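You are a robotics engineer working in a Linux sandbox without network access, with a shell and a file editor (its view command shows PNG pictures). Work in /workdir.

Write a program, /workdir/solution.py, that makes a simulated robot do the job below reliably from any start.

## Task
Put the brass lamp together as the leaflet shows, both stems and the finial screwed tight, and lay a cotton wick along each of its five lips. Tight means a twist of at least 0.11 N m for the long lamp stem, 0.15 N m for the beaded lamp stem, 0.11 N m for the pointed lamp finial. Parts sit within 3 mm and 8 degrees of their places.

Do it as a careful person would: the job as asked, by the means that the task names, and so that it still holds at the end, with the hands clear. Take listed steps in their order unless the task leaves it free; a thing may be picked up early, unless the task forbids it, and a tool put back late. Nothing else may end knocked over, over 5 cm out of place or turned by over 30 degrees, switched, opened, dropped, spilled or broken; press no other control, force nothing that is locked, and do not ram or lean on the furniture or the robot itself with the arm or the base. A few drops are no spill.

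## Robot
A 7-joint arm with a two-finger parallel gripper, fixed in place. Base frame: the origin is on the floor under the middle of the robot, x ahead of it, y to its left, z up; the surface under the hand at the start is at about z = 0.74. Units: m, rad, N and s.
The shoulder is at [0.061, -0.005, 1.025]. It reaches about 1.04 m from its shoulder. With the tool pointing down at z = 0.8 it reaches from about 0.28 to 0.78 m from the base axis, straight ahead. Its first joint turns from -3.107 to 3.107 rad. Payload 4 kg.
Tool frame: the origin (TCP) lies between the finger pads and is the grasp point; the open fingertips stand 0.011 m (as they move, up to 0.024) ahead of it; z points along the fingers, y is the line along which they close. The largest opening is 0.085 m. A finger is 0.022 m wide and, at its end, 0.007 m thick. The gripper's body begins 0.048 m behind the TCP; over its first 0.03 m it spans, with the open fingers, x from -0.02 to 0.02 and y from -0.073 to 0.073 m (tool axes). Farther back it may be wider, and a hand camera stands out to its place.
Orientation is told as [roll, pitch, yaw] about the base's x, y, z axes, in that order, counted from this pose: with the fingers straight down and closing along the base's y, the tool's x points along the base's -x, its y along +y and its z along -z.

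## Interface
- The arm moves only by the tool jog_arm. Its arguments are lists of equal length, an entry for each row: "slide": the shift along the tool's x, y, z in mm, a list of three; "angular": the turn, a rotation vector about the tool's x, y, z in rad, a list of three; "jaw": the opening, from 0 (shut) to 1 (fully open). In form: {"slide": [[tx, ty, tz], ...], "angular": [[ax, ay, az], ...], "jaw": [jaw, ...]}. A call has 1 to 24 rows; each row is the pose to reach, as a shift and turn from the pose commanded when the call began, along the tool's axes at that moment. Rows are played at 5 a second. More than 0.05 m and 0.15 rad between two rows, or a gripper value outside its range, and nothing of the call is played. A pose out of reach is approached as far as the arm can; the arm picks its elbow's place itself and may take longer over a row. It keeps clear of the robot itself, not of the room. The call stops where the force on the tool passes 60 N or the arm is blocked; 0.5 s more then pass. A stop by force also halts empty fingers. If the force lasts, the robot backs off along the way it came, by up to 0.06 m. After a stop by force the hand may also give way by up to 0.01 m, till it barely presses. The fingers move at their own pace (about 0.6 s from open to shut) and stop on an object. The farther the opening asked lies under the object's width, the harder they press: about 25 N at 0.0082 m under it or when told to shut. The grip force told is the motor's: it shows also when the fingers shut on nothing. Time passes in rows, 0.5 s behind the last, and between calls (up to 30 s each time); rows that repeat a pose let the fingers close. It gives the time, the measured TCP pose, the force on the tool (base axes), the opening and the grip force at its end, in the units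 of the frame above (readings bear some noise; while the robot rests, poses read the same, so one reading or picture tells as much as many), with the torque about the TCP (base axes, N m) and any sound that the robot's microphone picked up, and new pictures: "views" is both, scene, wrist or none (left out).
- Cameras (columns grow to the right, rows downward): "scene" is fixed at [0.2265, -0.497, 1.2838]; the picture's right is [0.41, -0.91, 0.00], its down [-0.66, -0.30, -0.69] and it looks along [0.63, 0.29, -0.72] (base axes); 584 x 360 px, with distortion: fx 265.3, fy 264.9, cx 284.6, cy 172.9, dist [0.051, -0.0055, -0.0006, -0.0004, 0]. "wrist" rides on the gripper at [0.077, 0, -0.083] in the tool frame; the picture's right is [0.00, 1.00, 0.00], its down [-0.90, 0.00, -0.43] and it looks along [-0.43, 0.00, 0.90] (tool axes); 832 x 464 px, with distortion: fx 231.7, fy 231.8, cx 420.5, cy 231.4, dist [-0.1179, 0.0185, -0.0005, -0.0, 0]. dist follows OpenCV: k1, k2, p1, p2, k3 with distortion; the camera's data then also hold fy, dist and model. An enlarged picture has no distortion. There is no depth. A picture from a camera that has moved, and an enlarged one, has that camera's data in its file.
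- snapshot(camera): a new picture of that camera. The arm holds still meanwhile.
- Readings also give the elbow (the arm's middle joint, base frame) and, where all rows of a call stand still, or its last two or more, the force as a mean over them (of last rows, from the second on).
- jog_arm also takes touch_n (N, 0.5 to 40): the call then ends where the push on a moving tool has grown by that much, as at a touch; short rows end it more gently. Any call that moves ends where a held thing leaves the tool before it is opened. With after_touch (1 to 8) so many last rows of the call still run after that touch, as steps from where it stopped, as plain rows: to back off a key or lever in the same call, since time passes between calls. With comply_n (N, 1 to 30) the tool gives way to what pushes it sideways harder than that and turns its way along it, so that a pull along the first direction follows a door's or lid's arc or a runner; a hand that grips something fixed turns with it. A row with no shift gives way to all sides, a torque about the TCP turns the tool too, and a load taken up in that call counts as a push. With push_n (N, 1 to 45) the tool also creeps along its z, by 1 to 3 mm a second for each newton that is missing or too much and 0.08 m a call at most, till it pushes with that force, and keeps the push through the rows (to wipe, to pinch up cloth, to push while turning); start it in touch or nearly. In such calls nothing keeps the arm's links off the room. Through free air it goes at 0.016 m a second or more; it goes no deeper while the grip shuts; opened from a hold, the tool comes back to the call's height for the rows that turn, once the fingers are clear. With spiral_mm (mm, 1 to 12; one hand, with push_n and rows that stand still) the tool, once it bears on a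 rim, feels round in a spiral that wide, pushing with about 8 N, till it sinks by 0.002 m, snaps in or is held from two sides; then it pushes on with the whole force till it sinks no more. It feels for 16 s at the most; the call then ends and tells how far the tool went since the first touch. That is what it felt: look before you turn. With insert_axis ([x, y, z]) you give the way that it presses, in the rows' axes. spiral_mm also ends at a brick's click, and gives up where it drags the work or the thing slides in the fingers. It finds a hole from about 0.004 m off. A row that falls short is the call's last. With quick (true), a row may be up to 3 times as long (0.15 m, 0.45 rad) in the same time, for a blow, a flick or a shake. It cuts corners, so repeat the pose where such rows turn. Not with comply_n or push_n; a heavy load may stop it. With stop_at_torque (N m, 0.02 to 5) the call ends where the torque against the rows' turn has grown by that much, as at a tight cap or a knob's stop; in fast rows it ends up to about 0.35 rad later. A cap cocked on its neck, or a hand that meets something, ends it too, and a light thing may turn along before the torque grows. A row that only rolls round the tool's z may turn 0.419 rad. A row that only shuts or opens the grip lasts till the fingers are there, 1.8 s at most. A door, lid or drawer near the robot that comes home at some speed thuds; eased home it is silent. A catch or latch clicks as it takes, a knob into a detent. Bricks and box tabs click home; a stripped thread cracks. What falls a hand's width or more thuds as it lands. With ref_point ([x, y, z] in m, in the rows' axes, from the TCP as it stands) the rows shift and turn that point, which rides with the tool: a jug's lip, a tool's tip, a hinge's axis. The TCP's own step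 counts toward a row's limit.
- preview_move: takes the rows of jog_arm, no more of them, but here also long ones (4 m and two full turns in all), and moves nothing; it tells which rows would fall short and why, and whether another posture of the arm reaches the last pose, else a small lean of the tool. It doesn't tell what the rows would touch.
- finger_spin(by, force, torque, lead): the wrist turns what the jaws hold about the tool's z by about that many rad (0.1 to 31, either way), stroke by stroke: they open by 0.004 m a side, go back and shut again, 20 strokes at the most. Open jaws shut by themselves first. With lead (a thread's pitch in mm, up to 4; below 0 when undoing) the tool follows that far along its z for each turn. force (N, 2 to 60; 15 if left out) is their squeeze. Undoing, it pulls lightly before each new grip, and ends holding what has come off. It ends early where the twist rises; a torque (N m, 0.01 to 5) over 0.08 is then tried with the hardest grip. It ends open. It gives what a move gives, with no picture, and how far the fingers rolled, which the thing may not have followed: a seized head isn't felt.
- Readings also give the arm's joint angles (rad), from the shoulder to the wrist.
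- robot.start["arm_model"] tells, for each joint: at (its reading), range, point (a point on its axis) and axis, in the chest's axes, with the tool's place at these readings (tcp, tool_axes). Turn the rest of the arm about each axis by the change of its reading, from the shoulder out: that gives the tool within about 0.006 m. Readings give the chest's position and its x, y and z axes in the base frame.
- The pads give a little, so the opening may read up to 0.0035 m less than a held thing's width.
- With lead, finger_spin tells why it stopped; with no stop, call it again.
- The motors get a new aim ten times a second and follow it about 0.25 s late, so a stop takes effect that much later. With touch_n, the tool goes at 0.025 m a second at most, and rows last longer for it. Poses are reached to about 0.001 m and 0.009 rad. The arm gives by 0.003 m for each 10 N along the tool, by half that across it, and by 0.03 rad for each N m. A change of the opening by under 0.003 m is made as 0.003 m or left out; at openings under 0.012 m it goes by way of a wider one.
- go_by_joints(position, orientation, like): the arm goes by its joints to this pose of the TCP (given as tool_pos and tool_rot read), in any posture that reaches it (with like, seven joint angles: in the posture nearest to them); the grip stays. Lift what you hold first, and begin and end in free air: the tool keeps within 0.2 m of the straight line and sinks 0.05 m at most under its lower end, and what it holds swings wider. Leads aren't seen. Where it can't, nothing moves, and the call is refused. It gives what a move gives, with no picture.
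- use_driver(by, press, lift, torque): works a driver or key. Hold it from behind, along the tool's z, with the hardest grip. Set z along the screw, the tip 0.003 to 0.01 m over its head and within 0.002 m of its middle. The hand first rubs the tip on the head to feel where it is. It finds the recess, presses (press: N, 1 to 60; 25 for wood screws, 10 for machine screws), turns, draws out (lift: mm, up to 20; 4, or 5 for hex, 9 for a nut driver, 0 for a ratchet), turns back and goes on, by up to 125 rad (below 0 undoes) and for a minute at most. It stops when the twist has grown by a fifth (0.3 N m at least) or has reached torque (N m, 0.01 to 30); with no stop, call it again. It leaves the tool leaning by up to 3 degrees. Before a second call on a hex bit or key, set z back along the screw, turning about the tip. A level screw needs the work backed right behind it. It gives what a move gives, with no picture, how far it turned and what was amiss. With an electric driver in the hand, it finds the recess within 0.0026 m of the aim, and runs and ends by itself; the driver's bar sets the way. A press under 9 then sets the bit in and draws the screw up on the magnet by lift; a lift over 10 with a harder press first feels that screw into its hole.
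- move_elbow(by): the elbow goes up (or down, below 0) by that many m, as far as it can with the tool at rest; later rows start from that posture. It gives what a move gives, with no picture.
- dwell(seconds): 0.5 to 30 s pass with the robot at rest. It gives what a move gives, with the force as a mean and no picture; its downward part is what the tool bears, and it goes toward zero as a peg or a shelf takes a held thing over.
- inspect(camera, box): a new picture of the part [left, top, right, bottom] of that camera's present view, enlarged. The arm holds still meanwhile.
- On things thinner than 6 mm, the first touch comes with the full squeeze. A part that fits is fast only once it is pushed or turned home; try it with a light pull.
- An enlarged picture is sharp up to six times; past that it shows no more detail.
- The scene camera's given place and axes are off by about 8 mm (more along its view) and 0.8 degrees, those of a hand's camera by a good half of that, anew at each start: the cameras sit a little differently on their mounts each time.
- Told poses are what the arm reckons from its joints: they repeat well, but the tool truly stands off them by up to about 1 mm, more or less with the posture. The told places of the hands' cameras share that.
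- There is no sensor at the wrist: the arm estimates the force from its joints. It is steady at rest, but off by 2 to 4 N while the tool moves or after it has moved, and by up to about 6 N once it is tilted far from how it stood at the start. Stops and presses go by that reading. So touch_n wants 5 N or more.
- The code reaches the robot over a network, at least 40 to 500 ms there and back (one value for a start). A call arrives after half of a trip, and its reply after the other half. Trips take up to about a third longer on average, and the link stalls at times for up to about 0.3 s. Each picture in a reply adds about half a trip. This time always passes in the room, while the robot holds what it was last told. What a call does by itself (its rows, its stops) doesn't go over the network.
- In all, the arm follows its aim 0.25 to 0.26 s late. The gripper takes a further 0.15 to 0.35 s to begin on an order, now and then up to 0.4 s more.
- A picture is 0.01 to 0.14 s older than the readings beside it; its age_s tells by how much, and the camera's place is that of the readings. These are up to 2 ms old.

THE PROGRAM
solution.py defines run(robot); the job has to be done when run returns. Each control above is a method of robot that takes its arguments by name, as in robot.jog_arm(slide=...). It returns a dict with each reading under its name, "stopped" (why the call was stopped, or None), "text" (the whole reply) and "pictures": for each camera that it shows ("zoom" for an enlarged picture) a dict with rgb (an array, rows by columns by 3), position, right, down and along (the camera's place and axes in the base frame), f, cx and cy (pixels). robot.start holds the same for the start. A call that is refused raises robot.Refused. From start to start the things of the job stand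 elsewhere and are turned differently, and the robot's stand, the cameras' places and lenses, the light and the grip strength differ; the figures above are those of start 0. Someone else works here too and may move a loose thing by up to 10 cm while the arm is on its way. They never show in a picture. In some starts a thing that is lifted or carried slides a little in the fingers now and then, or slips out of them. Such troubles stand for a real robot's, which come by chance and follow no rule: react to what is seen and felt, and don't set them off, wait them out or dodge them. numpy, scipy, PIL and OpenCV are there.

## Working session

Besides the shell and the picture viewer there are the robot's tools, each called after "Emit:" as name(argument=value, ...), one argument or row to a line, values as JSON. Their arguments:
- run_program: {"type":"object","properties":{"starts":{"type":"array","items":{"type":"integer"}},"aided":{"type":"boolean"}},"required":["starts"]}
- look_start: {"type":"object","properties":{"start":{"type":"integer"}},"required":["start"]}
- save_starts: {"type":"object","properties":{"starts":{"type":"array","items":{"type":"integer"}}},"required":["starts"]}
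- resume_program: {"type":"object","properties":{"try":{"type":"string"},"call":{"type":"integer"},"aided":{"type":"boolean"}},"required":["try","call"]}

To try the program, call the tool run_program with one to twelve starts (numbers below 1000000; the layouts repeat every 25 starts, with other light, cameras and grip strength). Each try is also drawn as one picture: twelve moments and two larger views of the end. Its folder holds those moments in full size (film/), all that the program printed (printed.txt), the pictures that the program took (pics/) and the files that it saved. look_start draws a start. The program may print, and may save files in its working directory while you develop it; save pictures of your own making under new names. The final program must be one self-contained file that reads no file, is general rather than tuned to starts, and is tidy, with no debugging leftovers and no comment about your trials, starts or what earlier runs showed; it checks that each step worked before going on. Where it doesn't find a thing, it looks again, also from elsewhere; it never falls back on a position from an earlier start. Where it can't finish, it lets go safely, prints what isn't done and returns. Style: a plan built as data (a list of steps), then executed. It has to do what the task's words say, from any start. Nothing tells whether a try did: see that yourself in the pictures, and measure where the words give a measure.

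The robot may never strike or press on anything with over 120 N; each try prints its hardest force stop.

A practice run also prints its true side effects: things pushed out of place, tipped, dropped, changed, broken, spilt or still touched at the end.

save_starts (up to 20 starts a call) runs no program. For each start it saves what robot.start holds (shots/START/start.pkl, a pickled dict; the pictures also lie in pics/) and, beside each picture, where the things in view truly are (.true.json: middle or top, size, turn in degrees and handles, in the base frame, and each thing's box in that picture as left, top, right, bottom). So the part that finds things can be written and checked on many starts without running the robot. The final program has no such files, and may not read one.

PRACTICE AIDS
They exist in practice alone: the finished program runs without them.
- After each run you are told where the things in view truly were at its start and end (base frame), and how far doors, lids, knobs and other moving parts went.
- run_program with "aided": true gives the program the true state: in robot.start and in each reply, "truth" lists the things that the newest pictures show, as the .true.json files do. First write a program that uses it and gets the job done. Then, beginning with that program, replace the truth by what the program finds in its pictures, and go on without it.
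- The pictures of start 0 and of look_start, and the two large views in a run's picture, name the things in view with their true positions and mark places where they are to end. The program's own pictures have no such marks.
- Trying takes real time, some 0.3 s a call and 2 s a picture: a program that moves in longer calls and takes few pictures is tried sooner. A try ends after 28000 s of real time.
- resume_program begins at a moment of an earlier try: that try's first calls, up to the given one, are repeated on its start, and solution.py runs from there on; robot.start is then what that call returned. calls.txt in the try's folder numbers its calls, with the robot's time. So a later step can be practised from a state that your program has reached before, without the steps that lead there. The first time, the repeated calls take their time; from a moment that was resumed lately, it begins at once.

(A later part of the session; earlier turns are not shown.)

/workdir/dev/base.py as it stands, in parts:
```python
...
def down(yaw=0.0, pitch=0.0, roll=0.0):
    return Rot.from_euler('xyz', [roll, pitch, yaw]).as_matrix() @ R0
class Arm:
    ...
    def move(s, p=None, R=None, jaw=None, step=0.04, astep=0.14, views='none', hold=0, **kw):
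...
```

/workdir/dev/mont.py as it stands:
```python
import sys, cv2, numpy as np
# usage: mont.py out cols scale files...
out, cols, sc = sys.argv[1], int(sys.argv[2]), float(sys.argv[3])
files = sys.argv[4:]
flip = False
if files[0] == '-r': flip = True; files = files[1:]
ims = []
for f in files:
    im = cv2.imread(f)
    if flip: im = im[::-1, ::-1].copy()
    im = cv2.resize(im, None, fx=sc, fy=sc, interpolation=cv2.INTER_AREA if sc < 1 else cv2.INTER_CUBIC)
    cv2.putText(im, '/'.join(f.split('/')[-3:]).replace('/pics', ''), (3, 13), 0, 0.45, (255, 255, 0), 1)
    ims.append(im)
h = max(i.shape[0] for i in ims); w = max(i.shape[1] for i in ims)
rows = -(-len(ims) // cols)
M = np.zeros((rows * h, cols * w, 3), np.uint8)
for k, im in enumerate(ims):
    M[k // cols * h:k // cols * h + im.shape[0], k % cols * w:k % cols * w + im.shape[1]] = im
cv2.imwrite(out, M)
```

Emit:
run_program(
  starts=[0],
  aided=true,
)

```text
start 0: the program ran to its end; ended at 68 s after 53 calls; force stops 0; side effects: none; picture: runs/005_start0/film.png
truly, at the start (base frame, m): lamp foot middle [0.576, -0.059, 0.765], turned -86.0 degrees; lamp ring middle [0.524, 0.207, 0.752], turned 96.0 degrees; round drip dish middle [0.472, -0.22, 0.756], turned 71.0 degrees; star oil bowl middle [0.665, -0.225, 0.761], turned -90.0 degrees; cotton wick middle [0.513, -0.353, 0.76], turned -90.0 degrees; cotton wick middle [0.559, -0.353, 0.76], turned -90.0 degrees; cotton wick middle [0.605, -0.353, 0.76], turned -90.0 degrees; cotton wick middle [0.651, -0.353, 0.76], turned -90.0 degrees; cotton wick middle [0.697, -0.353, 0.76], turned -90.0 degrees; long lamp stem middle [0.655, 0.11, 0.79], turned 96.0 degrees; beaded lamp stem middle [0.644, 0.22, 0.798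], turned 96.0 degrees; pointed lamp finial middle [0.536, 0.097, 0.777], turned 96.0 degrees; wick board middle [0.605, -0.275, 0.749], turned -90.0 degrees; lamp leaflet middle [0.865, -0.047, 0.873], turned -91.0 degrees; lamp stem tray middle [0.59, 0.158, 0.746], turned -84.0 degrees
truly, at the end (base frame, m): lamp foot middle [0.576, -0.059, 0.765], turned -86.0 degrees; lamp ring middle [0.524, 0.207, 0.752], turned 96.0 degrees; round drip dish middle [0.472, -0.22, 0.756], turned 71.0 degrees; star oil bowl middle [0.665, -0.225, 0.761], turned -90.0 degrees; cotton wick middle [0.513, -0.353, 0.76], turned -90.0 degrees; cotton wick middle [0.559, -0.353, 0.76], turned -90.0 degrees; cotton wick middle [0.605, -0.353, 0.76], turned -90.0 degrees; cotton wick middle [0.651, -0.353, 0.76], turned -90.0 degrees; cotton wick middle [0.697, -0.353, 0.76], turned -90.0 degrees; long lamp stem middle [0.655, 0.11, 0.79], turned 96.0 degrees; beaded lamp stem middle [0.644, 0.22, 0.798], turned 96.0 degrees; pointed lamp finial middle [0.536, 0.097, 0.777], turned 96.0 degrees; wick board middle [0.605, -0.275, 0.749], turned -90.0 degrees; lamp leaflet middle [0.865, -0.047, 0.873], turned -91.0 degrees; lamp stem tray middle [0.59, 0.158, 0.746], turned -84.0 degrees
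[0.576, -0.0586, 0.9506] [-0.002, 0.002, 0.002] [0.291, 0.639, 0.712, 1.401, -0.421, 1.257, -2.688] None
[0.5756, -0.0587, 0.9501] [0.004, -0.002, 1.199] [0.127, 0.592, 0.417, 1.395, -0.246, 1.21, -1.63] None
[0.5757, -0.0589, 0.9505] [0.0, 0.002, 2.4] [-0.04, 0.571, 0.127, 1.389, -0.073, 1.185, -0.567] None
[0.5759, -0.0598, 0.9506] [0.002, 0.002, 3.098] [-0.14, 0.572, -0.04, 1.384, 0.026, 1.183, 0.054] None
[0.5762, -0.0589, 0.9501] [-0.004, 0.002, 1.6] [0.08, 0.579, 0.328, 1.396, -0.19, 1.194, -1.272] None
[0.5757, -0.0593, 0.9507] [0.004, -0.002, 0.0] [0.295, 0.641, 0.724, 1.405, -0.435, 1.257, -2.677] None
[0.5761, 0.0608, 0.9505] [-0.403, 0.0, -0.004] [0.853, 0.833, 1.044, 1.335, -0.302, 1.312, -3.061] None
[0.5754, -0.1796, 0.9504] [0.398, -0.002, 0.0] [-0.223, 0.833, 0.681, 1.105, -0.761, 1.656, -2.288] None
[0.6257, -0.0592, 0.9201] [-0.004, 0.401, -0.005] [0.077, 1.136, 0.763, 0.527, -0.559, 1.99, -2.841] None
[0.496, -0.0597, 0.9202] [-0.003, -0.298, 0.003] [0.691, 0.475, 1.19, 2.056, -0.84, 0.777, -2.161] None
[0.6064, -0.0592, 0.86] [0.004, -0.002, -0.002] [0.405, 0.922, 1.021, 1.421, -0.805, 1.244, -2.449] None
[0.5755, 0.091, 1.0002] [0.002, -0.004, -0.003] [0.749, 0.738, 1.161, 1.299, -0.67, 1.508, -2.808] None
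[0.5755, -0.2097, 1.0002] [0.002, -0.002, 0.0] [0.094, 0.784, 1.075, 1.147, -0.672, 1.555, -2.304] None
[0.4603, 0.02, 0.8806] [0.001, -0.497, 0.801] [0.094, 0.37, 0.483, 2.25, -1.145, 0.689, -1.031] None
[0.4601, 0.0393, 0.8096] [-0.003, -0.745, 0.799] [-0.134, 0.705, 0.379, 2.436, -1.831, 0.967, -0.134] None
[0.4403, 0.1604, 0.8797] [0.0, -0.501, 0.101] [1.051, 0.328, 0.616, 2.361, -3.079, -0.044, -0.466] None
[0.4397, 0.2597, 0.8799] [0.002, -0.503, -0.798] [1.403, 0.686, 0.742, 1.78, -3.06, -0.826, -1.639] None
[0.4502, 0.2799, 0.8103] [-0.004, -0.751, -0.799] [1.454, 0.955, 0.656, 1.702, -2.852, -0.806, -2.009] None
[0.4498, 0.0994, 0.8801] [0.002, -0.501, -0.904] [1.025, 0.478, 0.539, 2.077, -2.695, -0.628, -1.81] None
[0.4901, 0.0097, 0.8101] [-0.002, -0.754, -0.9] [1.138, 0.902, 0.887, 2.222, -2.499, -0.152, -2.063] None
[0.5497, -0.12, 0.8807] [-0.004, -0.502, -0.895] [0.209, 0.499, 0.302, 1.976, -2.536, -0.419, -1.388] None
[0.5999, -0.1501, 0.8206] [-0.001, -0.698, -0.897] [0.508, 0.84, 0.744, 1.984, -2.379, -0.049, -1.73] None
[0.5999, -0.1499, 0.9208] [-0.002, -0.002, -0.002] [-0.621, 0.803, -0.716, 1.248, -2.623, -1.269, -0.089] None
```

```bash
ls /workdir/runs/005_start0
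```

```text
calls.txt
film
film.png
log.pkl
pics
printed.txt
solution.py
```

```bash
cd /workdir; cat > /tmp/v.py <<'EOF'
import pickle, cv2, numpy as np
log = pickle.load(open('runs/005_start0/log.pkl','rb'))
ims=[]
for k in (14,17):
    for n in ['long lamp stem', 'beaded lamp stem', 'pointed lamp finial', 'lamp ring']:
        ims.append(log[k]['zooms'][n]['rgb'][::-1,::-1][:, 216:616])
row1=np.vstack([np.hstack([i[:455] for i in ims[:4]]),np.hstack([i[:455] for i in ims[4:]])])
ims=[log[19]['zooms']['lamp foot']['rgb'],log[21]['zooms']['star oil bowl']['rgb']]
row2=np.hstack([i[::-1,::-1][:455,16:816] for i in ims])
cv2.imwrite('/tmp/a.png',np.vstack([row1,row2])[:,:,::-1])
EOF
python3 /tmp/v.py
```

```text
(no output)
```

View /tmp/a.png

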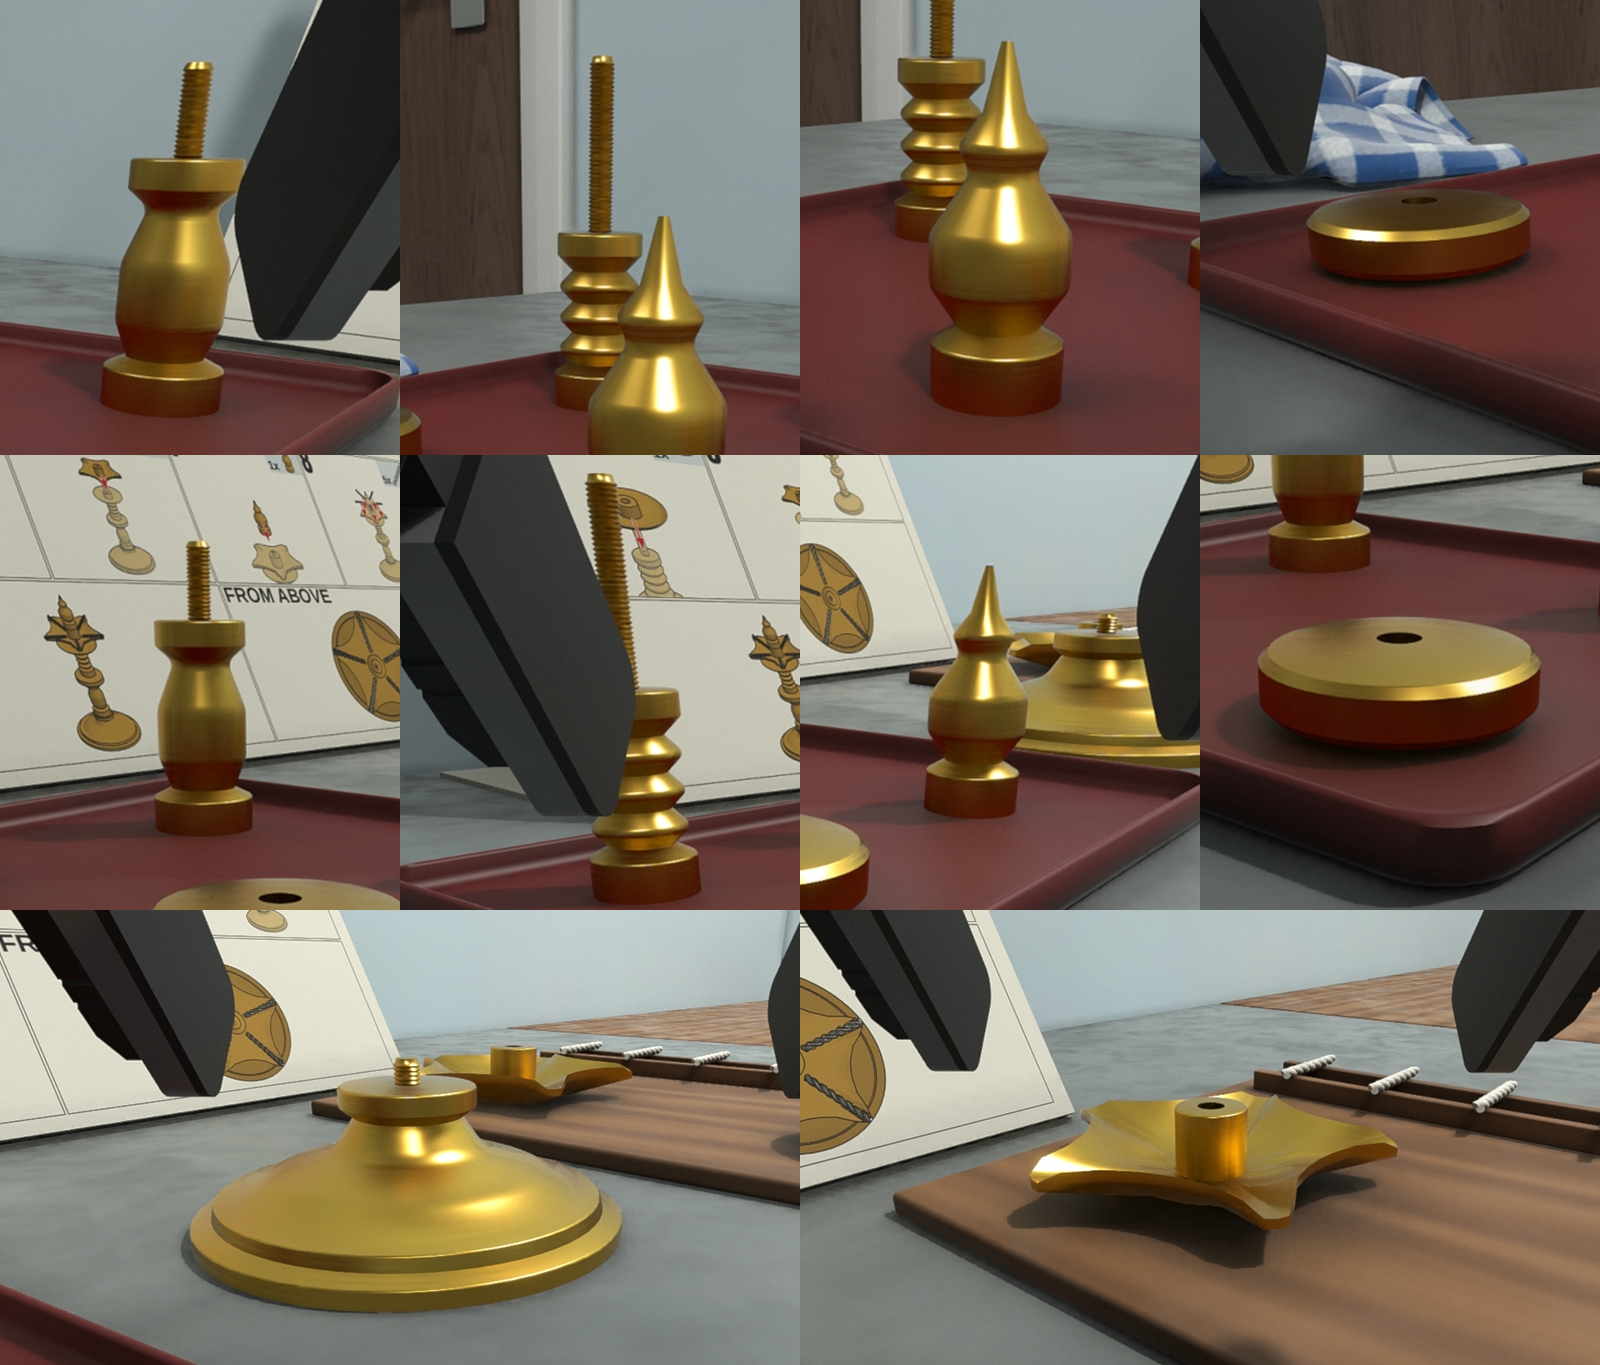

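```bash
cd /workdir; cat > dev/siftba.py <<'EOF'
import pickle, cv2, numpy as np, sys
from scipy.optimize import least_squares
from scipy.spatial.transform import Rotation as Rot
def pose(pic):
    R = np.c_[pic['right'], pic['down'], pic['along']]
    u, _, vt = np.linalg.svd(R)
    return u @ vt, np.array(pic['position'])
def undist(pic, uv):
    K = np.array([[pic['f'], 0, pic['cx']], [0, pic.get('fy', pic['f']), pic['cy']], [0, 0, 1]])
    return cv2.undistortPointsIter(uv.reshape(-1, 1, 2).astype(np.float64), K, np.array(pic.get('dist', np.zeros(5))), None, None, (3, 50, 1e-9)).reshape(-1, 2)
def calib(pics, verbose=True, free_pp=False):
    sift = cv2.SIFT_create(contrastThreshold=0.015, enable_precise_upscale=True)
    F = []
    for p in pics:
        rgb = p['rgb']; g = cv2.cvtColor(rgb, cv2.COLOR_RGB2GRAY)
        f = rgb.astype(float)
        brass = ((f[..., 1] - f[..., 2]) > 0.4 * f[..., 1] + 5)
        m = ~cv2.dilate(brass.astype(np.uint8), np.ones((7, 7))).astype(bool)
        m[270:, 90:740] = False
        k, d = sift.detectAndCompute(g, m.astype(np.uint8))
        uv = np.array([q.pt for q in k]); sz = np.array([q.size for q in k])
        ok = sz < 8
        xy = undist(p, uv)
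        ok &= np.linalg.norm(xy, axis=1) < 1.5
        F.append((np.c_[xy, np.ones(len(xy))][ok], d[ok]))
    bf = cv2.BFMatcher()
    pairs = []
    for i in range(len(pics)):
        for j in range(i + 1, len(pics)):
            if np.linalg.norm(pose(pics[i])[1] - pose(pics[j])[1]) < 0.03: continue
            m = [a for a, b in bf.knnMatch(F[i][1], F[j][1], k=2) if a.distance < 0.7 * b.distance]
            if m: pairs.append((i, j, F[i][0][[a.queryIdx for a in m]], F[j][0][[a.trainIdx for a in m]]))
    P = [pose(p) for p in pics]
    def res(x, pts=False):
        dR = Rot.from_rotvec(x[:3]).as_matrix(); out = []; X = []
        off = np.r_[x[6:8], 0] if free_pp else 0
        for i, j, a, b in pairs:
            ra = (a + off) @ (P[i][0] @ dR).T; rb = (b + off) @ (P[j][0] @ dR).T
            ra /= np.linalg.norm(ra, axis=1)[:, None]; rb /= np.linalg.norm(rb, axis=1)[:, None]
            ca = P[i][1] + P[i][0] @ x[3:6]; cb = P[j][1] + P[j][0] @ x[3:6]
            n = np.cross(ra, rb); t = cb - ca
            e = n @ t / np.sqrt(np.sum(np.cross(ra, t) ** 2, 1) + np.sum(np.cross(rb, t) ** 2, 1))
            out.append(e * 232)
            if pts:
                s = np.sum(np.cross(t, rb) * n, 1) / np.sum(n * n, 1); X.append(ca + ra * s[:, None])
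        return (np.concatenate(out), np.vstack(X)) if pts else np.concatenate(out)
    x = np.zeros(8 if free_pp else 6)
    for fs in (3, 1, 0.3):
        s = least_squares(res, x, loss='cauchy', f_scale=fs, x_scale=0.001); x = s.x
    e, X = res(x, True)
    if verbose: print('n', len(e), 'inl', np.mean(abs(e) < 0.7), 'med', np.median(abs(e)), 'rot deg', np.degrees(x[:3]).round(3), 'mm', (x[3:] * 1000).round(2))
    return x, e, X
if __name__ == '__main__':
    log = pickle.load(open(sys.argv[1], 'rb'))
    pics = [e['pic'] for e in log]
    x, e, X = calib(pics)
    z = X[abs(e) < 0.5, 2]; print(np.histogram(z, np.arange(0.735, 0.765, 0.001))[0])
    calib(pics[:13]); calib(pics[:6] + pics[10:13]); calib(pics[13:]); calib(pics, free_pp=True)
    for e in log[:3]:
        p = e['pic']; print({k: v for k, v in p.items() if k != 'rgb'}); print({k: v for k, v in e['zooms']['lamp foot'].items() if k != 'rgb'})
EOF
time python3 dev/siftba.py runs/005_start0/log.pkl
```

```text
n 2324 inl 0.17685025817555938 med 16.326463837612504 rot deg [ 0.309  0.422 -0.112] mm [-0.51  2.9  -0.63]
[ 1  1  1  2  2  2  8  6 10  8 14 13 20 12 13 19 17 16 22 14 20 14 11  6
  5 11  2  6  7 11]
n 1119 inl 0.26273458445040215 med 6.936824065434905 rot deg [-0.243  0.072 -0.06 ] mm [ 1.97 -2.28  2.94]
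n 443 inl 0.27765237020316025 med 7.732748873785291 rot deg [-0.738  0.133  0.154] mm [  1.23 -36.16  60.93]
n 237 inl 0.10126582278481013 med 24.228542488100004 rot deg [-15.206  -1.379   0.402] mm [  14.21 -108.28   31.27]
n 2324 inl 0.19879518072289157 med 16.273679925706375 rot deg [ 0.025  0.023 -0.158] mm [-4.84 -0.68 -0.73 26.64  2.58]
{'position': array([ 0.5004, -0.0589,  1.0338]), 'right': array([-0.0037,  1.    , -0.0019]), 'down': array([0.9035, 0.0042, 0.4284]), 'along': array([ 4.284e-01, -1.000e-04, -9.035e-01]), 'f': 231.7, 'cx': 420.5, 'cy': 231.4, 'fy': 231.8, 'dist': array([-0.1179,  0.0185, -0.0005, -0.    ,  0.    ]), 'model': 'radial', 'age_s': 0.091}
{'position': array([ 0.5004, -0.059 ,  1.0339]), 'right': array([-0.0036,  1.    , -0.0016]), 'down': array([0.9035, 0.0039, 0.4286]), 'along': array([ 4.286e-01,  2.000e-04, -9.035e-01]), 'f': 519.8, 'cx': 415.9, 'cy': 332.1, 'age_s': 0.114}
{'position': array([ 0.5491, -0.1306,  1.033 ]), 'right': array([-0.932 ,  0.3624,  0.0038]), 'down': array([0.3286, 0.8406, 0.4306]), 'along': array([ 0.1529,  0.4025, -0.9026]), 'f': 231.7, 'cx': 420.5, 'cy': 231.4, 'fy': 231.8, 'dist': array([-0.1179,  0.0185, -0.0005, -0.    ,  0.    ]), 'model': 'radial', 'age_s': 0.096}
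{'position': array([ 0.5491, -0.1306,  1.033 ]), 'right': array([-0.9319,  0.3629,  0.0038]), 'down': array([0.329 , 0.8405, 0.4305]), 'along': array([ 0.153 ,  0.4023, -0.9026]), 'f': 519.8, 'cx': 418.7, 'cy': 330.8, 'age_s': 0.105}
{'position': array([ 0.6339, -0.111 ,  1.0335]), 'right': array([-0.6745, -0.7383,  0.0012]), 'down': array([-0.6667,  0.6097,  0.4286]), 'along': array([-0.3171,  0.2884, -0.9034]), 'f': 231.7, 'cx': 420.5, 'cy': 231.4, 'fy': 231.8, 'dist': array([-0.1179,  0.0185, -0.0005, -0.    ,  0.    ]), 'model': 'radial', 'age_s': 0.11}
{'position': array([ 0.634 , -0.1111,  1.0335]), 'right': array([-0.6751, -0.7378,  0.001 ]), 'down': array([-0.6663,  0.6102,  0.4286]), 'along': array([-0.3168,  0.2887, -0.9034]), 'f': 520.2, 'cx': 415.9, 'cy': 327.0, 'age_s': 0.1}
real	0m17.263s
user	0m24.646s
sys	0m0.625s
```

```bash
cd /workdir; python3 - <<'EOF'
import re
s=open('dev/siftba.py').read()
s=s.replace("    x = np.zeros(8 if free_pp else 6)\n","""    x = np.zeros(8 if free_pp else 6)
    e, X = res(x, True); keep = (abs(e) < 8) & (X[:, 2] > 0.72) & (X[:, 2] < 1.05) & (X[:, 0] > 0.3) & (X[:, 0] < 1.0); k = 0; new = []
    for i, j, a, b in pairs:
        m = keep[k:k + len(a)] & (np.linalg.norm(a - b, axis=1) > 0.01); k += len(a)
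        if m.any(): new.append((i, j, a[m], b[m]))
    pairs[:] = new
""").replace("for e in log[:3]:","for e in log[:0]:")
open('dev/siftba.py','w').write(s)
EOF
time python3 dev/siftba.py runs/005_start0/log.pkl
```

```text
n 803 inl 0.5442092154420921 med 0.597075890819622 rot deg [-0.428  0.14  -0.141] mm [ 1.28 -2.3  -0.04]
[ 0  2  0  3  6  5 10  6  8  9 19 14 18 23 18 17 18 20 13 13 13 17 10  8
 10  9 14 10  5  2]
n 491 inl 0.5906313645621182 med 0.4671379109109052 rot deg [-0.422  0.039 -0.057] mm [ 2.14 -3.21  2.3 ]
n 201 inl 0.5870646766169154 med 0.4290563257278653 rot deg [-0.438  0.071  0.009] mm [  1.77 -22.98  43.53]
n 47 inl 0.5106382978723404 med 0.5841754018392348 rot deg [-1.601 -0.649 -0.055] mm [  6.67 -14.75   3.33]
n 803 inl 0.572851805728518 med 0.55207740449486 rot deg [ 0.138  0.07  -0.105] mm [-3.76 -2.58 -0.73 19.61 12.15]
real	0m12.111s
user	0m13.503s
sys	0m0.698s
```

```bash
cd /workdir; cat > dev/cam.py <<'EOF'
import numpy as np, cv2
from scipy.spatial.transform import Rotation as Rot
from scipy.optimize import least_squares
from scipy import ndimage
def rv(v): return cv2.Rodrigues(np.asarray(v, float))[0]
def cpose(pic, m=np.zeros(6)):
    u, _, vt = np.linalg.svd(np.c_[pic['right'], pic['down'], pic['along']]); R = u @ vt
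    return R @ rv(m[:3]), np.array(pic['position']) + R @ m[3:6]
def proj(pic, P, m=np.zeros(6)):
    R, C = cpose(pic, m)
    Q = (np.atleast_2d(P) - C) @ R
    x, y = Q[:, 0] / Q[:, 2], Q[:, 1] / Q[:, 2]
    if 'dist' in pic:
        k1, k2, p1, p2, k3 = pic['dist']; r2 = x * x + y * y
        f = 1 + k1 * r2 + k2 * r2 ** 2 + k3 * r2 ** 3
        x, y = x * f + 2 * p1 * x * y + p2 * (r2 + 2 * x * x), y * f + p1 * (r2 + 2 * y * y) + 2 * p2 * x * y
    return np.c_[pic['f'] * x + pic['cx'], pic.get('fy', pic['f']) * y + pic['cy']]
def chans(pic):
    if '_c' not in pic:
        f = pic['rgb'].astype(np.float32)
        pic['_c'] = cv2.GaussianBlur(np.dstack([0.6 * f.mean(2), f[..., 1] - f[..., 2], f[..., 0] - f[..., 1]]), (0, 0), 0.7)
    return pic['_c']
def search(pic, uv, n, L):
    c = chans(pic); s = np.arange(-L - 1, L + 1.01, 0.5); t = np.c_[-n[:, 1], n[:, 0]]
    acc = 0
    for k in (-1.5, 0, 1.5):
        q = (uv[:, None] + t[:, None] * k + n[:, None] * s[None, :, None]).astype(np.float32)
        acc = acc + cv2.remap(c, q[..., 0], q[..., 1], cv2.INTER_LINEAR, borderMode=cv2.BORDER_REPLICATE) / 3
    g = np.linalg.norm(acc[:, 2:] - acc[:, :-2], axis=2); s = s[1:-1]
    pk = (g[:, 1:-1] >= g[:, 2:]) & (g[:, 1:-1] > g[:, :-2])
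    sc = np.where(pk, g[:, 1:-1] * np.exp(-0.5 * (s[1:-1] / (0.6 * L)) ** 2), 0)
    i = sc.argmax(1) + 1; a = np.arange(len(uv))
    g0, g1, g2 = g[a, i - 1], g[a, i], g[a, i + 1]
    d = s[i] + 0.5 * np.clip(0.5 * (g0 - g2) / np.minimum(g0 - 2 * g1 + g2, -1e-6), -1, 1)
    return d, np.where(sc.max(1) > 0, g1, 0)
EOF
cat > /tmp/v.py <<'EOF'
import sys; sys.path.insert(0,'dev')
from cam import *
import pickle
log = pickle.load(open('runs/005_start0/log.pkl','rb'))
m=np.r_[np.radians([-0.42,0.1,-0.1]),0.0016,-0.0025,0.001]
def side(pic, c, m, rmax, z0, z1, sc=8):
    R,C=cpose(pic,m); d=np.array([c[0]-C[0],c[1]-C[1],0]); d/=np.linalg.norm(d); e=np.array([d[1],-d[0],0])
    r,z=np.meshgrid(np.arange(-rmax*sc,rmax*sc)/sc,np.arange(z1*sc,z0*sc,-1)/sc)
    P=np.array(c)+r.reshape(-1,1)*e/1000+z.reshape(-1,1)*np.array([0,0,0.001])
    uv=proj(pic,P,m).reshape(*r.shape,2).astype(np.float32)
    im=cv2.remap(pic['rgb'],uv[...,0],uv[...,1],cv2.INTER_CUBIC)
    for zz in range(0,z1,10):
        y=(z1-zz)*sc; cv2.line(im,(0,y),(10,y),(0,255,255),1); cv2.putText(im,str(zz),(12,y+4),0,0.4,(0,255,255))
    return im
ims=[side(log[17]['zooms']['long lamp stem'],[0.655,0.11,0.744],m,25,-5,112),side(log[14]['zooms']['beaded lamp stem'],[0.644,0.22,0.744],m,25,-5,112),side(log[17]['zooms']['pointed lamp finial'],[0.536,0.097,0.744],m,25,-5,112),side(log[14]['zooms']['lamp ring'],[0.524,0.207,0.744],m,35,-5,112)]
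cv2.imwrite('/tmp/a.png',np.hstack(ims)[:,:,::-1])
EOF
python3 /tmp/v.py
```

```text
(no output)
```

View /tmp/a.png

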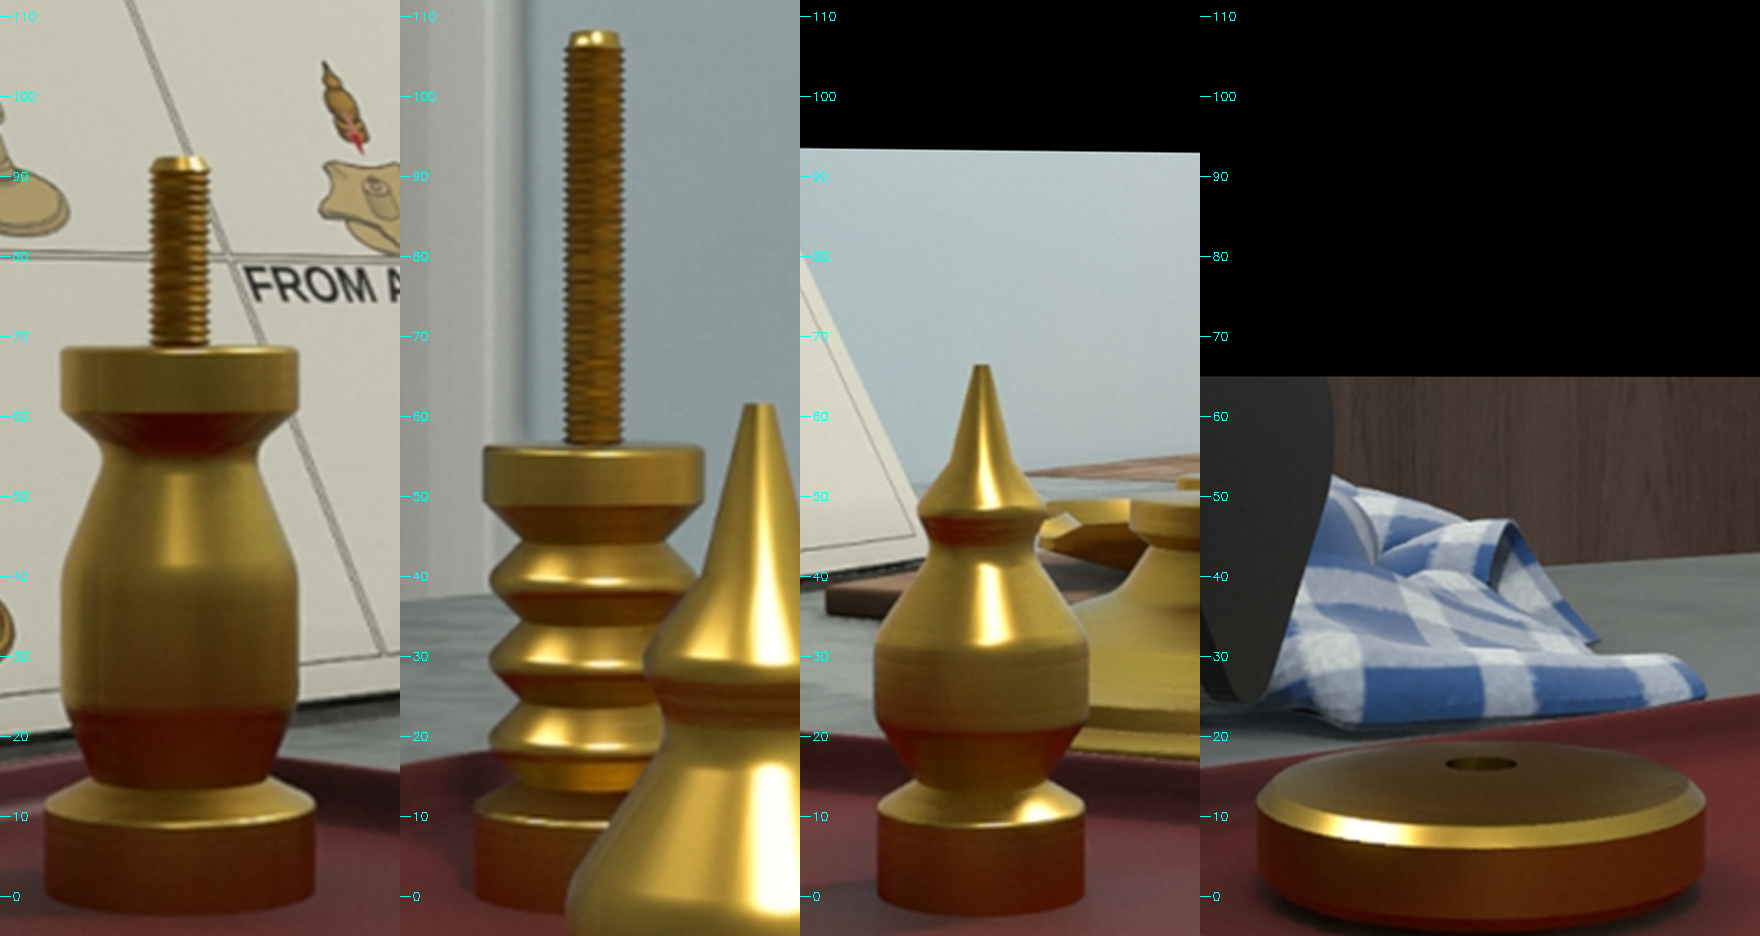

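```bash
cd /workdir; ls . dev runs
cat dev/base.py > solution.py; cat >> solution.py <<'EOF'
def show(tag, r):
    t = [l for l in r['text'].split('\n') if not l.startswith(('chest', 'elbow', 'joint', 'truth'))]
    print('##', tag, '|', ' | '.join(t)[:700])
    if 'truth' in r:
        print('     ', [(x['name'], x['centre'], x.get('yaw'), x.get('tilt')) for x in r['truth'] if x['name'] in ('lamp foot', 'long lamp stem')])
def run(robot):
    a = Arm(robot)
    T = {t['name']: t for t in robot.start['truth']}
    f = np.array(T['lamp foot']['centre']); c = np.array(T['long lamp stem']['centre'])
    a.move([c[0], c[1], 0.92], down(0), jaw=0.65)
    show('at', a.move([c[0], c[1], 0.744 + 0.056], hold=2, views='wrist'))
    show('grip', a.move(jaw=0.0, hold=3, views='wrist'))
    show('lift', a.move([c[0], c[1], 0.90], hold=2, views='wrist'))
    a.move([f[0], f[1], 0.90])
    show('over', a.move([f[0], f[1], 0.7895 + 0.056 + 0.005], hold=3, views='both'))
    show('touch', a.move([f[0], f[1], 0.782 + 0.056], step=0.001, touch_n=6, views='both'))
    show('dwell', robot.dwell(seconds=0.5))
    for i in range(5):
        r = robot.finger_spin(by=12.0, force=15, torque=0.13, lead=1.25)
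        show('spin', r)
        show('snap', robot.snapshot(camera='scene'))
    robot.snapshot(camera='wrist')
EOF
```

```text
.:
dev
pics
runs
shots
solution.py
start0

dev:
base.py
cam.py
mont.py
siftba.py

runs:
002_start1
003_start0
004_start0
005_start0
```

Emit:
run_program(
  starts=[0],
  aided=true,
)

```text
start 0: the program ran to its end; ended at 156 s after 19 calls; force stops 0; side effects: none; picture: runs/006_start0/film.png
truly, at the start (base frame, m): lamp foot middle [0.576, -0.059, 0.765], turned -86.0 degrees; lamp ring middle [0.524, 0.207, 0.752], turned 96.0 degrees; round drip dish middle [0.472, -0.22, 0.756], turned 71.0 degrees; star oil bowl middle [0.665, -0.225, 0.761], turned -90.0 degrees; cotton wick middle [0.513, -0.353, 0.76], turned -90.0 degrees; cotton wick middle [0.559, -0.353, 0.76], turned -90.0 degrees; cotton wick middle [0.605, -0.353, 0.76], turned -90.0 degrees; cotton wick middle [0.651, -0.353, 0.76], turned -90.0 degrees; cotton wick middle [0.697, -0.353, 0.76], turned -90.0 degrees; long lamp stem middle [0.655, 0.11, 0.79], turned 96.0 degrees; beaded lamp stem middle [0.644, 0.22, 0.798], turned 96.0 degrees; pointed lamp finial middle [0.536, 0.097, 0.777], turned 96.0 degrees; wick board middle [0.605, -0.275, 0.749], turned -90.0 degrees; lamp leaflet middle [0.865, -0.047, 0.873], turned -91.0 degrees; lamp stem tray middle [0.59, 0.158, 0.746], turned -84.0 degrees
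truly, at the end (base frame, m): lamp foot middle [0.576, -0.059, 0.765], turned -86.0 degrees; lamp ring middle [0.524, 0.207, 0.752], turned 96.0 degrees; round drip dish middle [0.472, -0.22, 0.756], turned 71.0 degrees; star oil bowl middle [0.665, -0.225, 0.761], turned -90.0 degrees; cotton wick middle [0.513, -0.353, 0.76], turned -90.0 degrees; cotton wick middle [0.559, -0.353, 0.76], turned -90.0 degrees; cotton wick middle [0.605, -0.353, 0.76], turned -90.0 degrees; cotton wick middle [0.651, -0.353, 0.76], turned -90.0 degrees; cotton wick middle [0.697, -0.353, 0.76], turned -90.0 degrees; long lamp stem middle [0.576, -0.059, 0.828], turned 99.0 degrees; beaded lamp stem middle [0.644, 0.22, 0.798], turned 96.0 degrees; pointed lamp finial middle [0.536, 0.097, 0.777], turned 96.0 degrees; lamp stem tray middle [0.59, 0.158, 0.746], turned -84.0 degrees; wick board middle [0.605, -0.275, 0.749], turned -90.0 degrees; lamp leaflet middle [0.865, -0.047, 0.873], turned -91.0 degrees
led: 12.008 | strokes: 5
      [('lamp foot', [0.576, -0.059, 0.765], -86.0, 0), ('long lamp stem', [0.576, -0.059, 0.829], 128.0, 0)]
## snap | taken
      [('lamp foot', [0.576, -0.059, 0.765], -86.0, 0), ('long lamp stem', [0.576, -0.059, 0.829], 128.0, 0)]
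## spin | t: 118.0 | tool_pos: [0.5757, -0.0593, 0.8396] | tool_rot: [-0.009, 0.005, 1.21] | wrist_force: [-2.5, 2.1, -0.4] | mean force: [-2.56, 2.17, -0.43] | torque: [-0.28, -0.19, -0.06] | width: 0.0453 | gripper_force: 0.2 | fingers rolled: 6.213 | strokes: 4 | stopped: the twist at the wrist rose to the torque asked for
      [('lamp foot', [0.576, -0.059, 0.765], -86.0, 0), ('long lamp stem', [0.576, -0.059, 0.828], 106.0, 0)]
## snap | taken
      [('lamp foot', [0.576, -0.059, 0.765], -86.0, 0), ('long lamp stem', [0.576, -0.059, 0.828], 106.0, 0)]
## spin | t: 130.4 | tool_pos: [0.5757, -0.0592, 0.8396] | tool_rot: [-0.007, 0.005, 1.196] | wrist_force: [-0.7, 2.0, 0.0] | mean force: [-0.61, 2.04, 0.06] | torque: [-0.22, -0.1, -0.1] | width: 0.0453 | gripper_force: 0.2 | fingers rolled: 0.0 | strokes: 2 | stopped: the twist at the wrist rose to the torque asked for
      [('lamp foot', [0.576, -0.059, 0.765], -86.0, 0), ('long lamp stem', [0.576, -0.059, 0.828], 104.0, 0)]
## snap | taken
      [('lamp foot', [0.576, -0.059, 0.765], -86.0, 0), ('long lamp stem', [0.576, -0.059, 0.828], 104.0, 0)]
## spin | t: 142.8 | tool_pos: [0.5758, -0.0592, 0.8396] | tool_rot: [-0.007, 0.003, 1.183] | wrist_force: [-0.2, 1.8, 0.6] | mean force: [-0.17, 1.84, 0.63] | torque: [-0.18, 0.05, -0.09] | width: 0.0453 | gripper_force: 0.1 | fingers rolled: 0.0 | strokes: 2 | stopped: the twist at the wrist rose to the torque asked for
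      [('lamp foot', [0.576, -0.059, 0.765], -86.0, 0), ('long lamp stem', [0.576, -0.059, 0.828], 102.0, 0)]
## snap | taken
      [('lamp foot', [0.576, -0.059, 0.765], -86.0, 0), ('long lamp stem', [0.576, -0.059, 0.828], 102.0, 0)]
## spin | t: 154.9 | tool_pos: [0.5758, -0.0593, 0.8397] | tool_rot: [-0.007, 0.004, 1.161] | wrist_force: [1.0, 1.3, 0.5] | mean force: [0.95, 1.26, 0.47] | torque: [-0.17, 0.26, -0.06] | width: 0.0453 | gripper_force: 0.1 | fingers rolled: 0.0 | strokes: 2 | stopped: the twist at the wrist rose to the torque asked for
      [('lamp foot', [0.576, -0.059, 0.765], -86.0, 0), ('long lamp stem', [0.576, -0.059, 0.828], 99.0, 0)]
## snap | taken
      [('lamp foot', [0.576, -0.059, 0.765], -86.0, 0), ('long lamp stem', [0.576, -0.059, 0.828], 99.0, 0)]
```

```bash
cd /workdir; cut -c1-520 runs/006_start0/printed.txt | head -24; ls runs/006_start0/pics | grep png | tr '\n' ' '; P=runs/006_start0/pics; python3 dev/mont.py /tmp/a.png 2 0.8 -r $(ls $P/*wrist.png | tail -6)
```

```text
## at | t: 5.2 | tool_pos: [0.6555, 0.11, 0.8006] | tool_rot: [0.0, 0.002, 0.002] | wrist_force: [0.2, 2.9, 0.8] | mean force: [0.53, 2.24, 0.94] | torque: [-0.5, -0.01, -0.04] | width: 0.0552 | gripper_force: 0.0
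      [('lamp foot', [0.576, -0.059, 0.765], -86.0, 0), ('long lamp stem', [0.655, 0.11, 0.79], 96.0, 0)]
## grip | t: 7.4 | tool_pos: [0.6556, 0.1102, 0.8004] | tool_rot: [0.0, 0.002, 0.002] | wrist_force: [0.3, 2.8, 2.3] | mean force: [0.24, 2.59, 1.87] | torque: [-0.31, 0.08, -0.11] | width: 0.0297 | gripper_force: 24.3
      [('lamp foot', [0.576, -0.059, 0.765], -86.0, 0), ('long lamp stem', [0.655, 0.11, 0.79], 96.0, 0)]
## lift | t: 9.2 | tool_pos: [0.655, 0.1096, 0.9004] | tool_rot: [0.0, 0.002, 0.002] | wrist_force: [-0.7, 0.7, -2.9] | mean force: [-1.12, 1.01, -2.41] | torque: [-0.06, -0.08, 0.0] | width: 0.0297 | gripper_force: 24.8
      [('lamp foot', [0.576, -0.059, 0.765], -86.0, 0), ('long lamp stem', [0.655, 0.11, 0.89], 96.0, 0)]
## over | t: 12.7 | tool_pos: [0.5756, -0.0596, 0.8506] | tool_rot: [0.0, 0.002, 0.002] | wrist_force: [-0.7, 0.9, -2.8] | mean force: [-0.77, 1.13, -2.78] | torque: [-0.17, 0.01, -0.06] | width: 0.0297 | gripper_force: 24.5
      [('lamp foot', [0.576, -0.059, 0.765], -86.0, 0), ('long lamp stem', [0.576, -0.059, 0.84], 96.0, 0)]
## touch | t: 15.7 | tool_pos: [0.5766, -0.0593, 0.8423] | tool_rot: [0.0, 0.002, 0.002] | wrist_force: [0.4, 2.0, -1.5] | torque: [-0.4, 0.12, -0.06] | width: 0.0297 | gripper_force: 24.6 | stopped in row 10: the force on the tool changed by as much as was asked; the commanded pose now lies on the row's line, as far along as the tool got
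      [('lamp foot', [0.576, -0.059, 0.765], -86.0, 0), ('long lamp stem', [0.576, -0.059, 0.832], 96.0, 0)]
## dwell | t: 17.1 | tool_pos: [0.5766, -0.0593, 0.8423] | tool_rot: [0.0, 0.002, 0.002] | wrist_force: [0.3, 2.0, -1.6] | mean force: [0.37, 2.05, -1.64] | torque: [-0.4, 0.11, -0.07] | width: 0.0297 | gripper_force: 24.4
      [('lamp foot', [0.576, -0.059, 0.765], -86.0, 0), ('long lamp stem', [0.576, -0.059, 0.832], 96.0, 0)]
## spin | t: 75.9 | tool_pos: [0.5758, -0.0592, 0.8404] | tool_rot: [-0.002, -0.003, 0.557] | wrist_force: [0.2, 1.7, -0.3] | mean force: [0.18, 1.6, -0.28] | torque: [-0.18, 0.1, -0.06] | width: 0.0453 | gripper_force: 0.1 | fingers rolled: 12.008 | strokes: 5
      [('lamp foot', [0.576, -0.059, 0.765], -86.0, 0), ('long lamp stem', [0.576, -0.059, 0.829], 128.0, 0)]
## snap | taken
      [('lamp foot', [0.576, -0.059, 0.765], -86.0, 0), ('long lamp stem', [0.576, -0.059, 0.829], 128.0, 0)]
## spin | t: 118.0 | tool_pos: [0.5757, -0.0593, 0.8396] | tool_rot: [-0.009, 0.005, 1.21] | wrist_force: [-2.5, 2.1, -0.4] | mean force: [-2.56, 2.17, -0.43] | torque: [-0.28, -0.19, -0.06] | width: 0.0453 | gripper_force: 0.2 | fingers rolled: 6.213 | strokes: 4 | stopped: the twist at the wrist rose to the torque asked for
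      [('lamp foot', [0.576, -0.059, 0.765], -86.0, 0), ('long lamp stem', [0.576, -0.059, 0.828], 106.0, 0)]
## snap | taken
      [('lamp foot', [0.576, -0.059, 0.765], -86.0, 0), ('long lamp stem', [0.576, -0.059, 0.828], 106.0, 0)]
## spin | t: 130.4 | tool_pos: [0.5757, -0.0592, 0.8396] | tool_rot: [-0.007, 0.005, 1.196] | wrist_force: [-0.7, 2.0, 0.0] | mean force: [-0.61, 2.04, 0.06] | torque: [-0.22, -0.1, -0.1] | width: 0.0453 | gripper_force: 0.2 | fingers rolled: 0.0 | strokes: 2 | stopped: the twist at the wrist rose to the torque asked for
      [('lamp foot', [0.576, -0.059, 0.765], -86.0, 0), ('long lamp stem', [0.576, -0.059, 0.828], 104.0, 0)]
## snap | taken
      [('lamp foot', [0.576, -0.059, 0.765], -86.0, 0), ('long lamp stem', [0.576, -0.059, 0.828], 104.0, 0)]
000_scene.png 000_wrist.png 002_wrist.png 004_wrist.png 005_wrist.png 008_scene.png 008_wrist.png 009_scene.png 009_wrist.png 013_scene.png 016_scene.png 019_scene.png 022_scene.png 025_scene.png 026_wrist.png 
```

View /tmp/a.png

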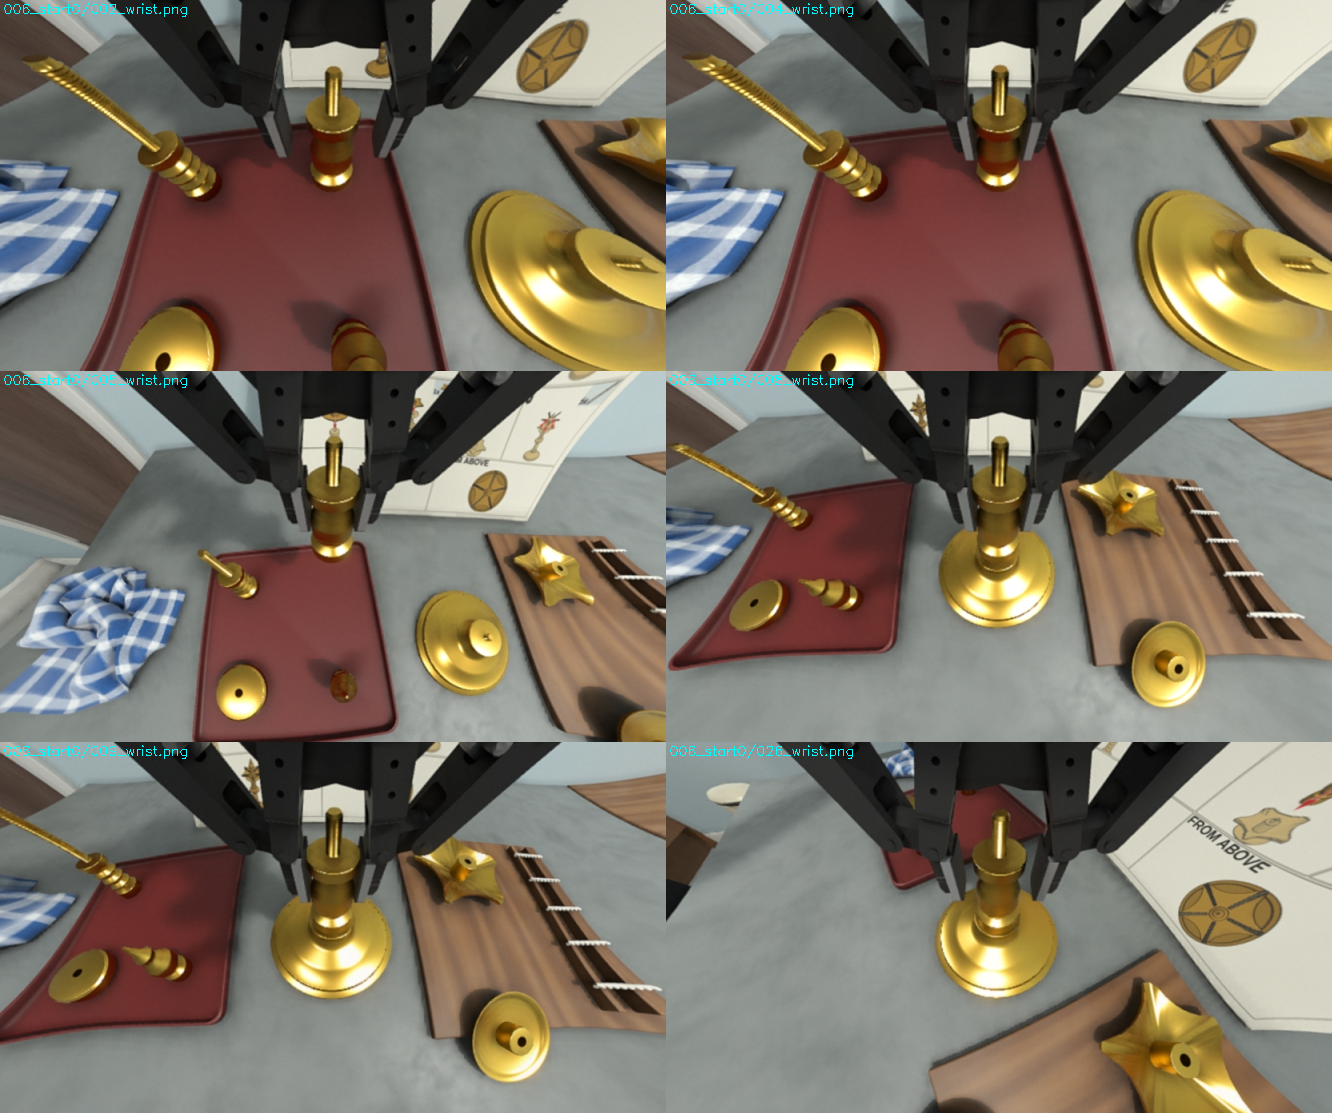

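```bash
cd /workdir; cat runs/006_start0/calls.txt | tr '\n' ';'; cat dev/base.py > solution.py; cat >> solution.py <<'EOF'
def line(tag, r):
    tr = [(x['yaw']) for x in r.get('truth', []) if x['name'] in ('lamp foot', 'long lamp stem')]
    print(tag, r['tool_pos'], r['tool_rot'][2], 'F', r.get('mean force'), 'T', r['torque'], r['width'], r['gripper_force'], tr, r['stopped'], [l for l in r['text'].split('\n') if 'sound' in l or 'heard' in l])
def run(robot):
    r = robot.dwell(seconds=0.5)
    robot.start.update(r)
    a = Arm(robot)
    line('open', a.move(hold=3, views='scene'))
    line('shut', a.move(jaw=0.0, hold=4, views='scene'))
    for i in range(14):
        line('turn', a.move(R=a.R @ Rot.from_rotvec([0, 0, 0.025]).as_matrix(), hold=3, views='scene'))
    line('down', a.move(a.p - [0, 0, 0.004], hold=3, step=0.001, views='scene'))
    for i in range(12):
        line('turn', a.move(R=a.R @ Rot.from_rotvec([0, 0, 0.025]).as_matrix(), hold=3, views='scene'))
    line('open', a.move(jaw=0.6, hold=3, views='scene'))
EOF
```

```text
1 2.8 s jog_arm;2 5.2 s jog_arm;3 7.4 s jog_arm;4 9.2 s jog_arm;5 11.0 s jog_arm;6 12.7 s jog_arm;7 15.7 s jog_arm;8 17.1 s dwell;9 75.9 s finger_spin;10 76.1 s snapshot;11 118.0 s finger_spin;12 118.2 s snapshot;13 130.4 s finger_spin;14 130.6 s snapshot;15 142.8 s finger_spin;16 143.0 s snapshot;17 154.9 s finger_spin;18 155.1 s snapshot;19 155.4 s snapshot;
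```

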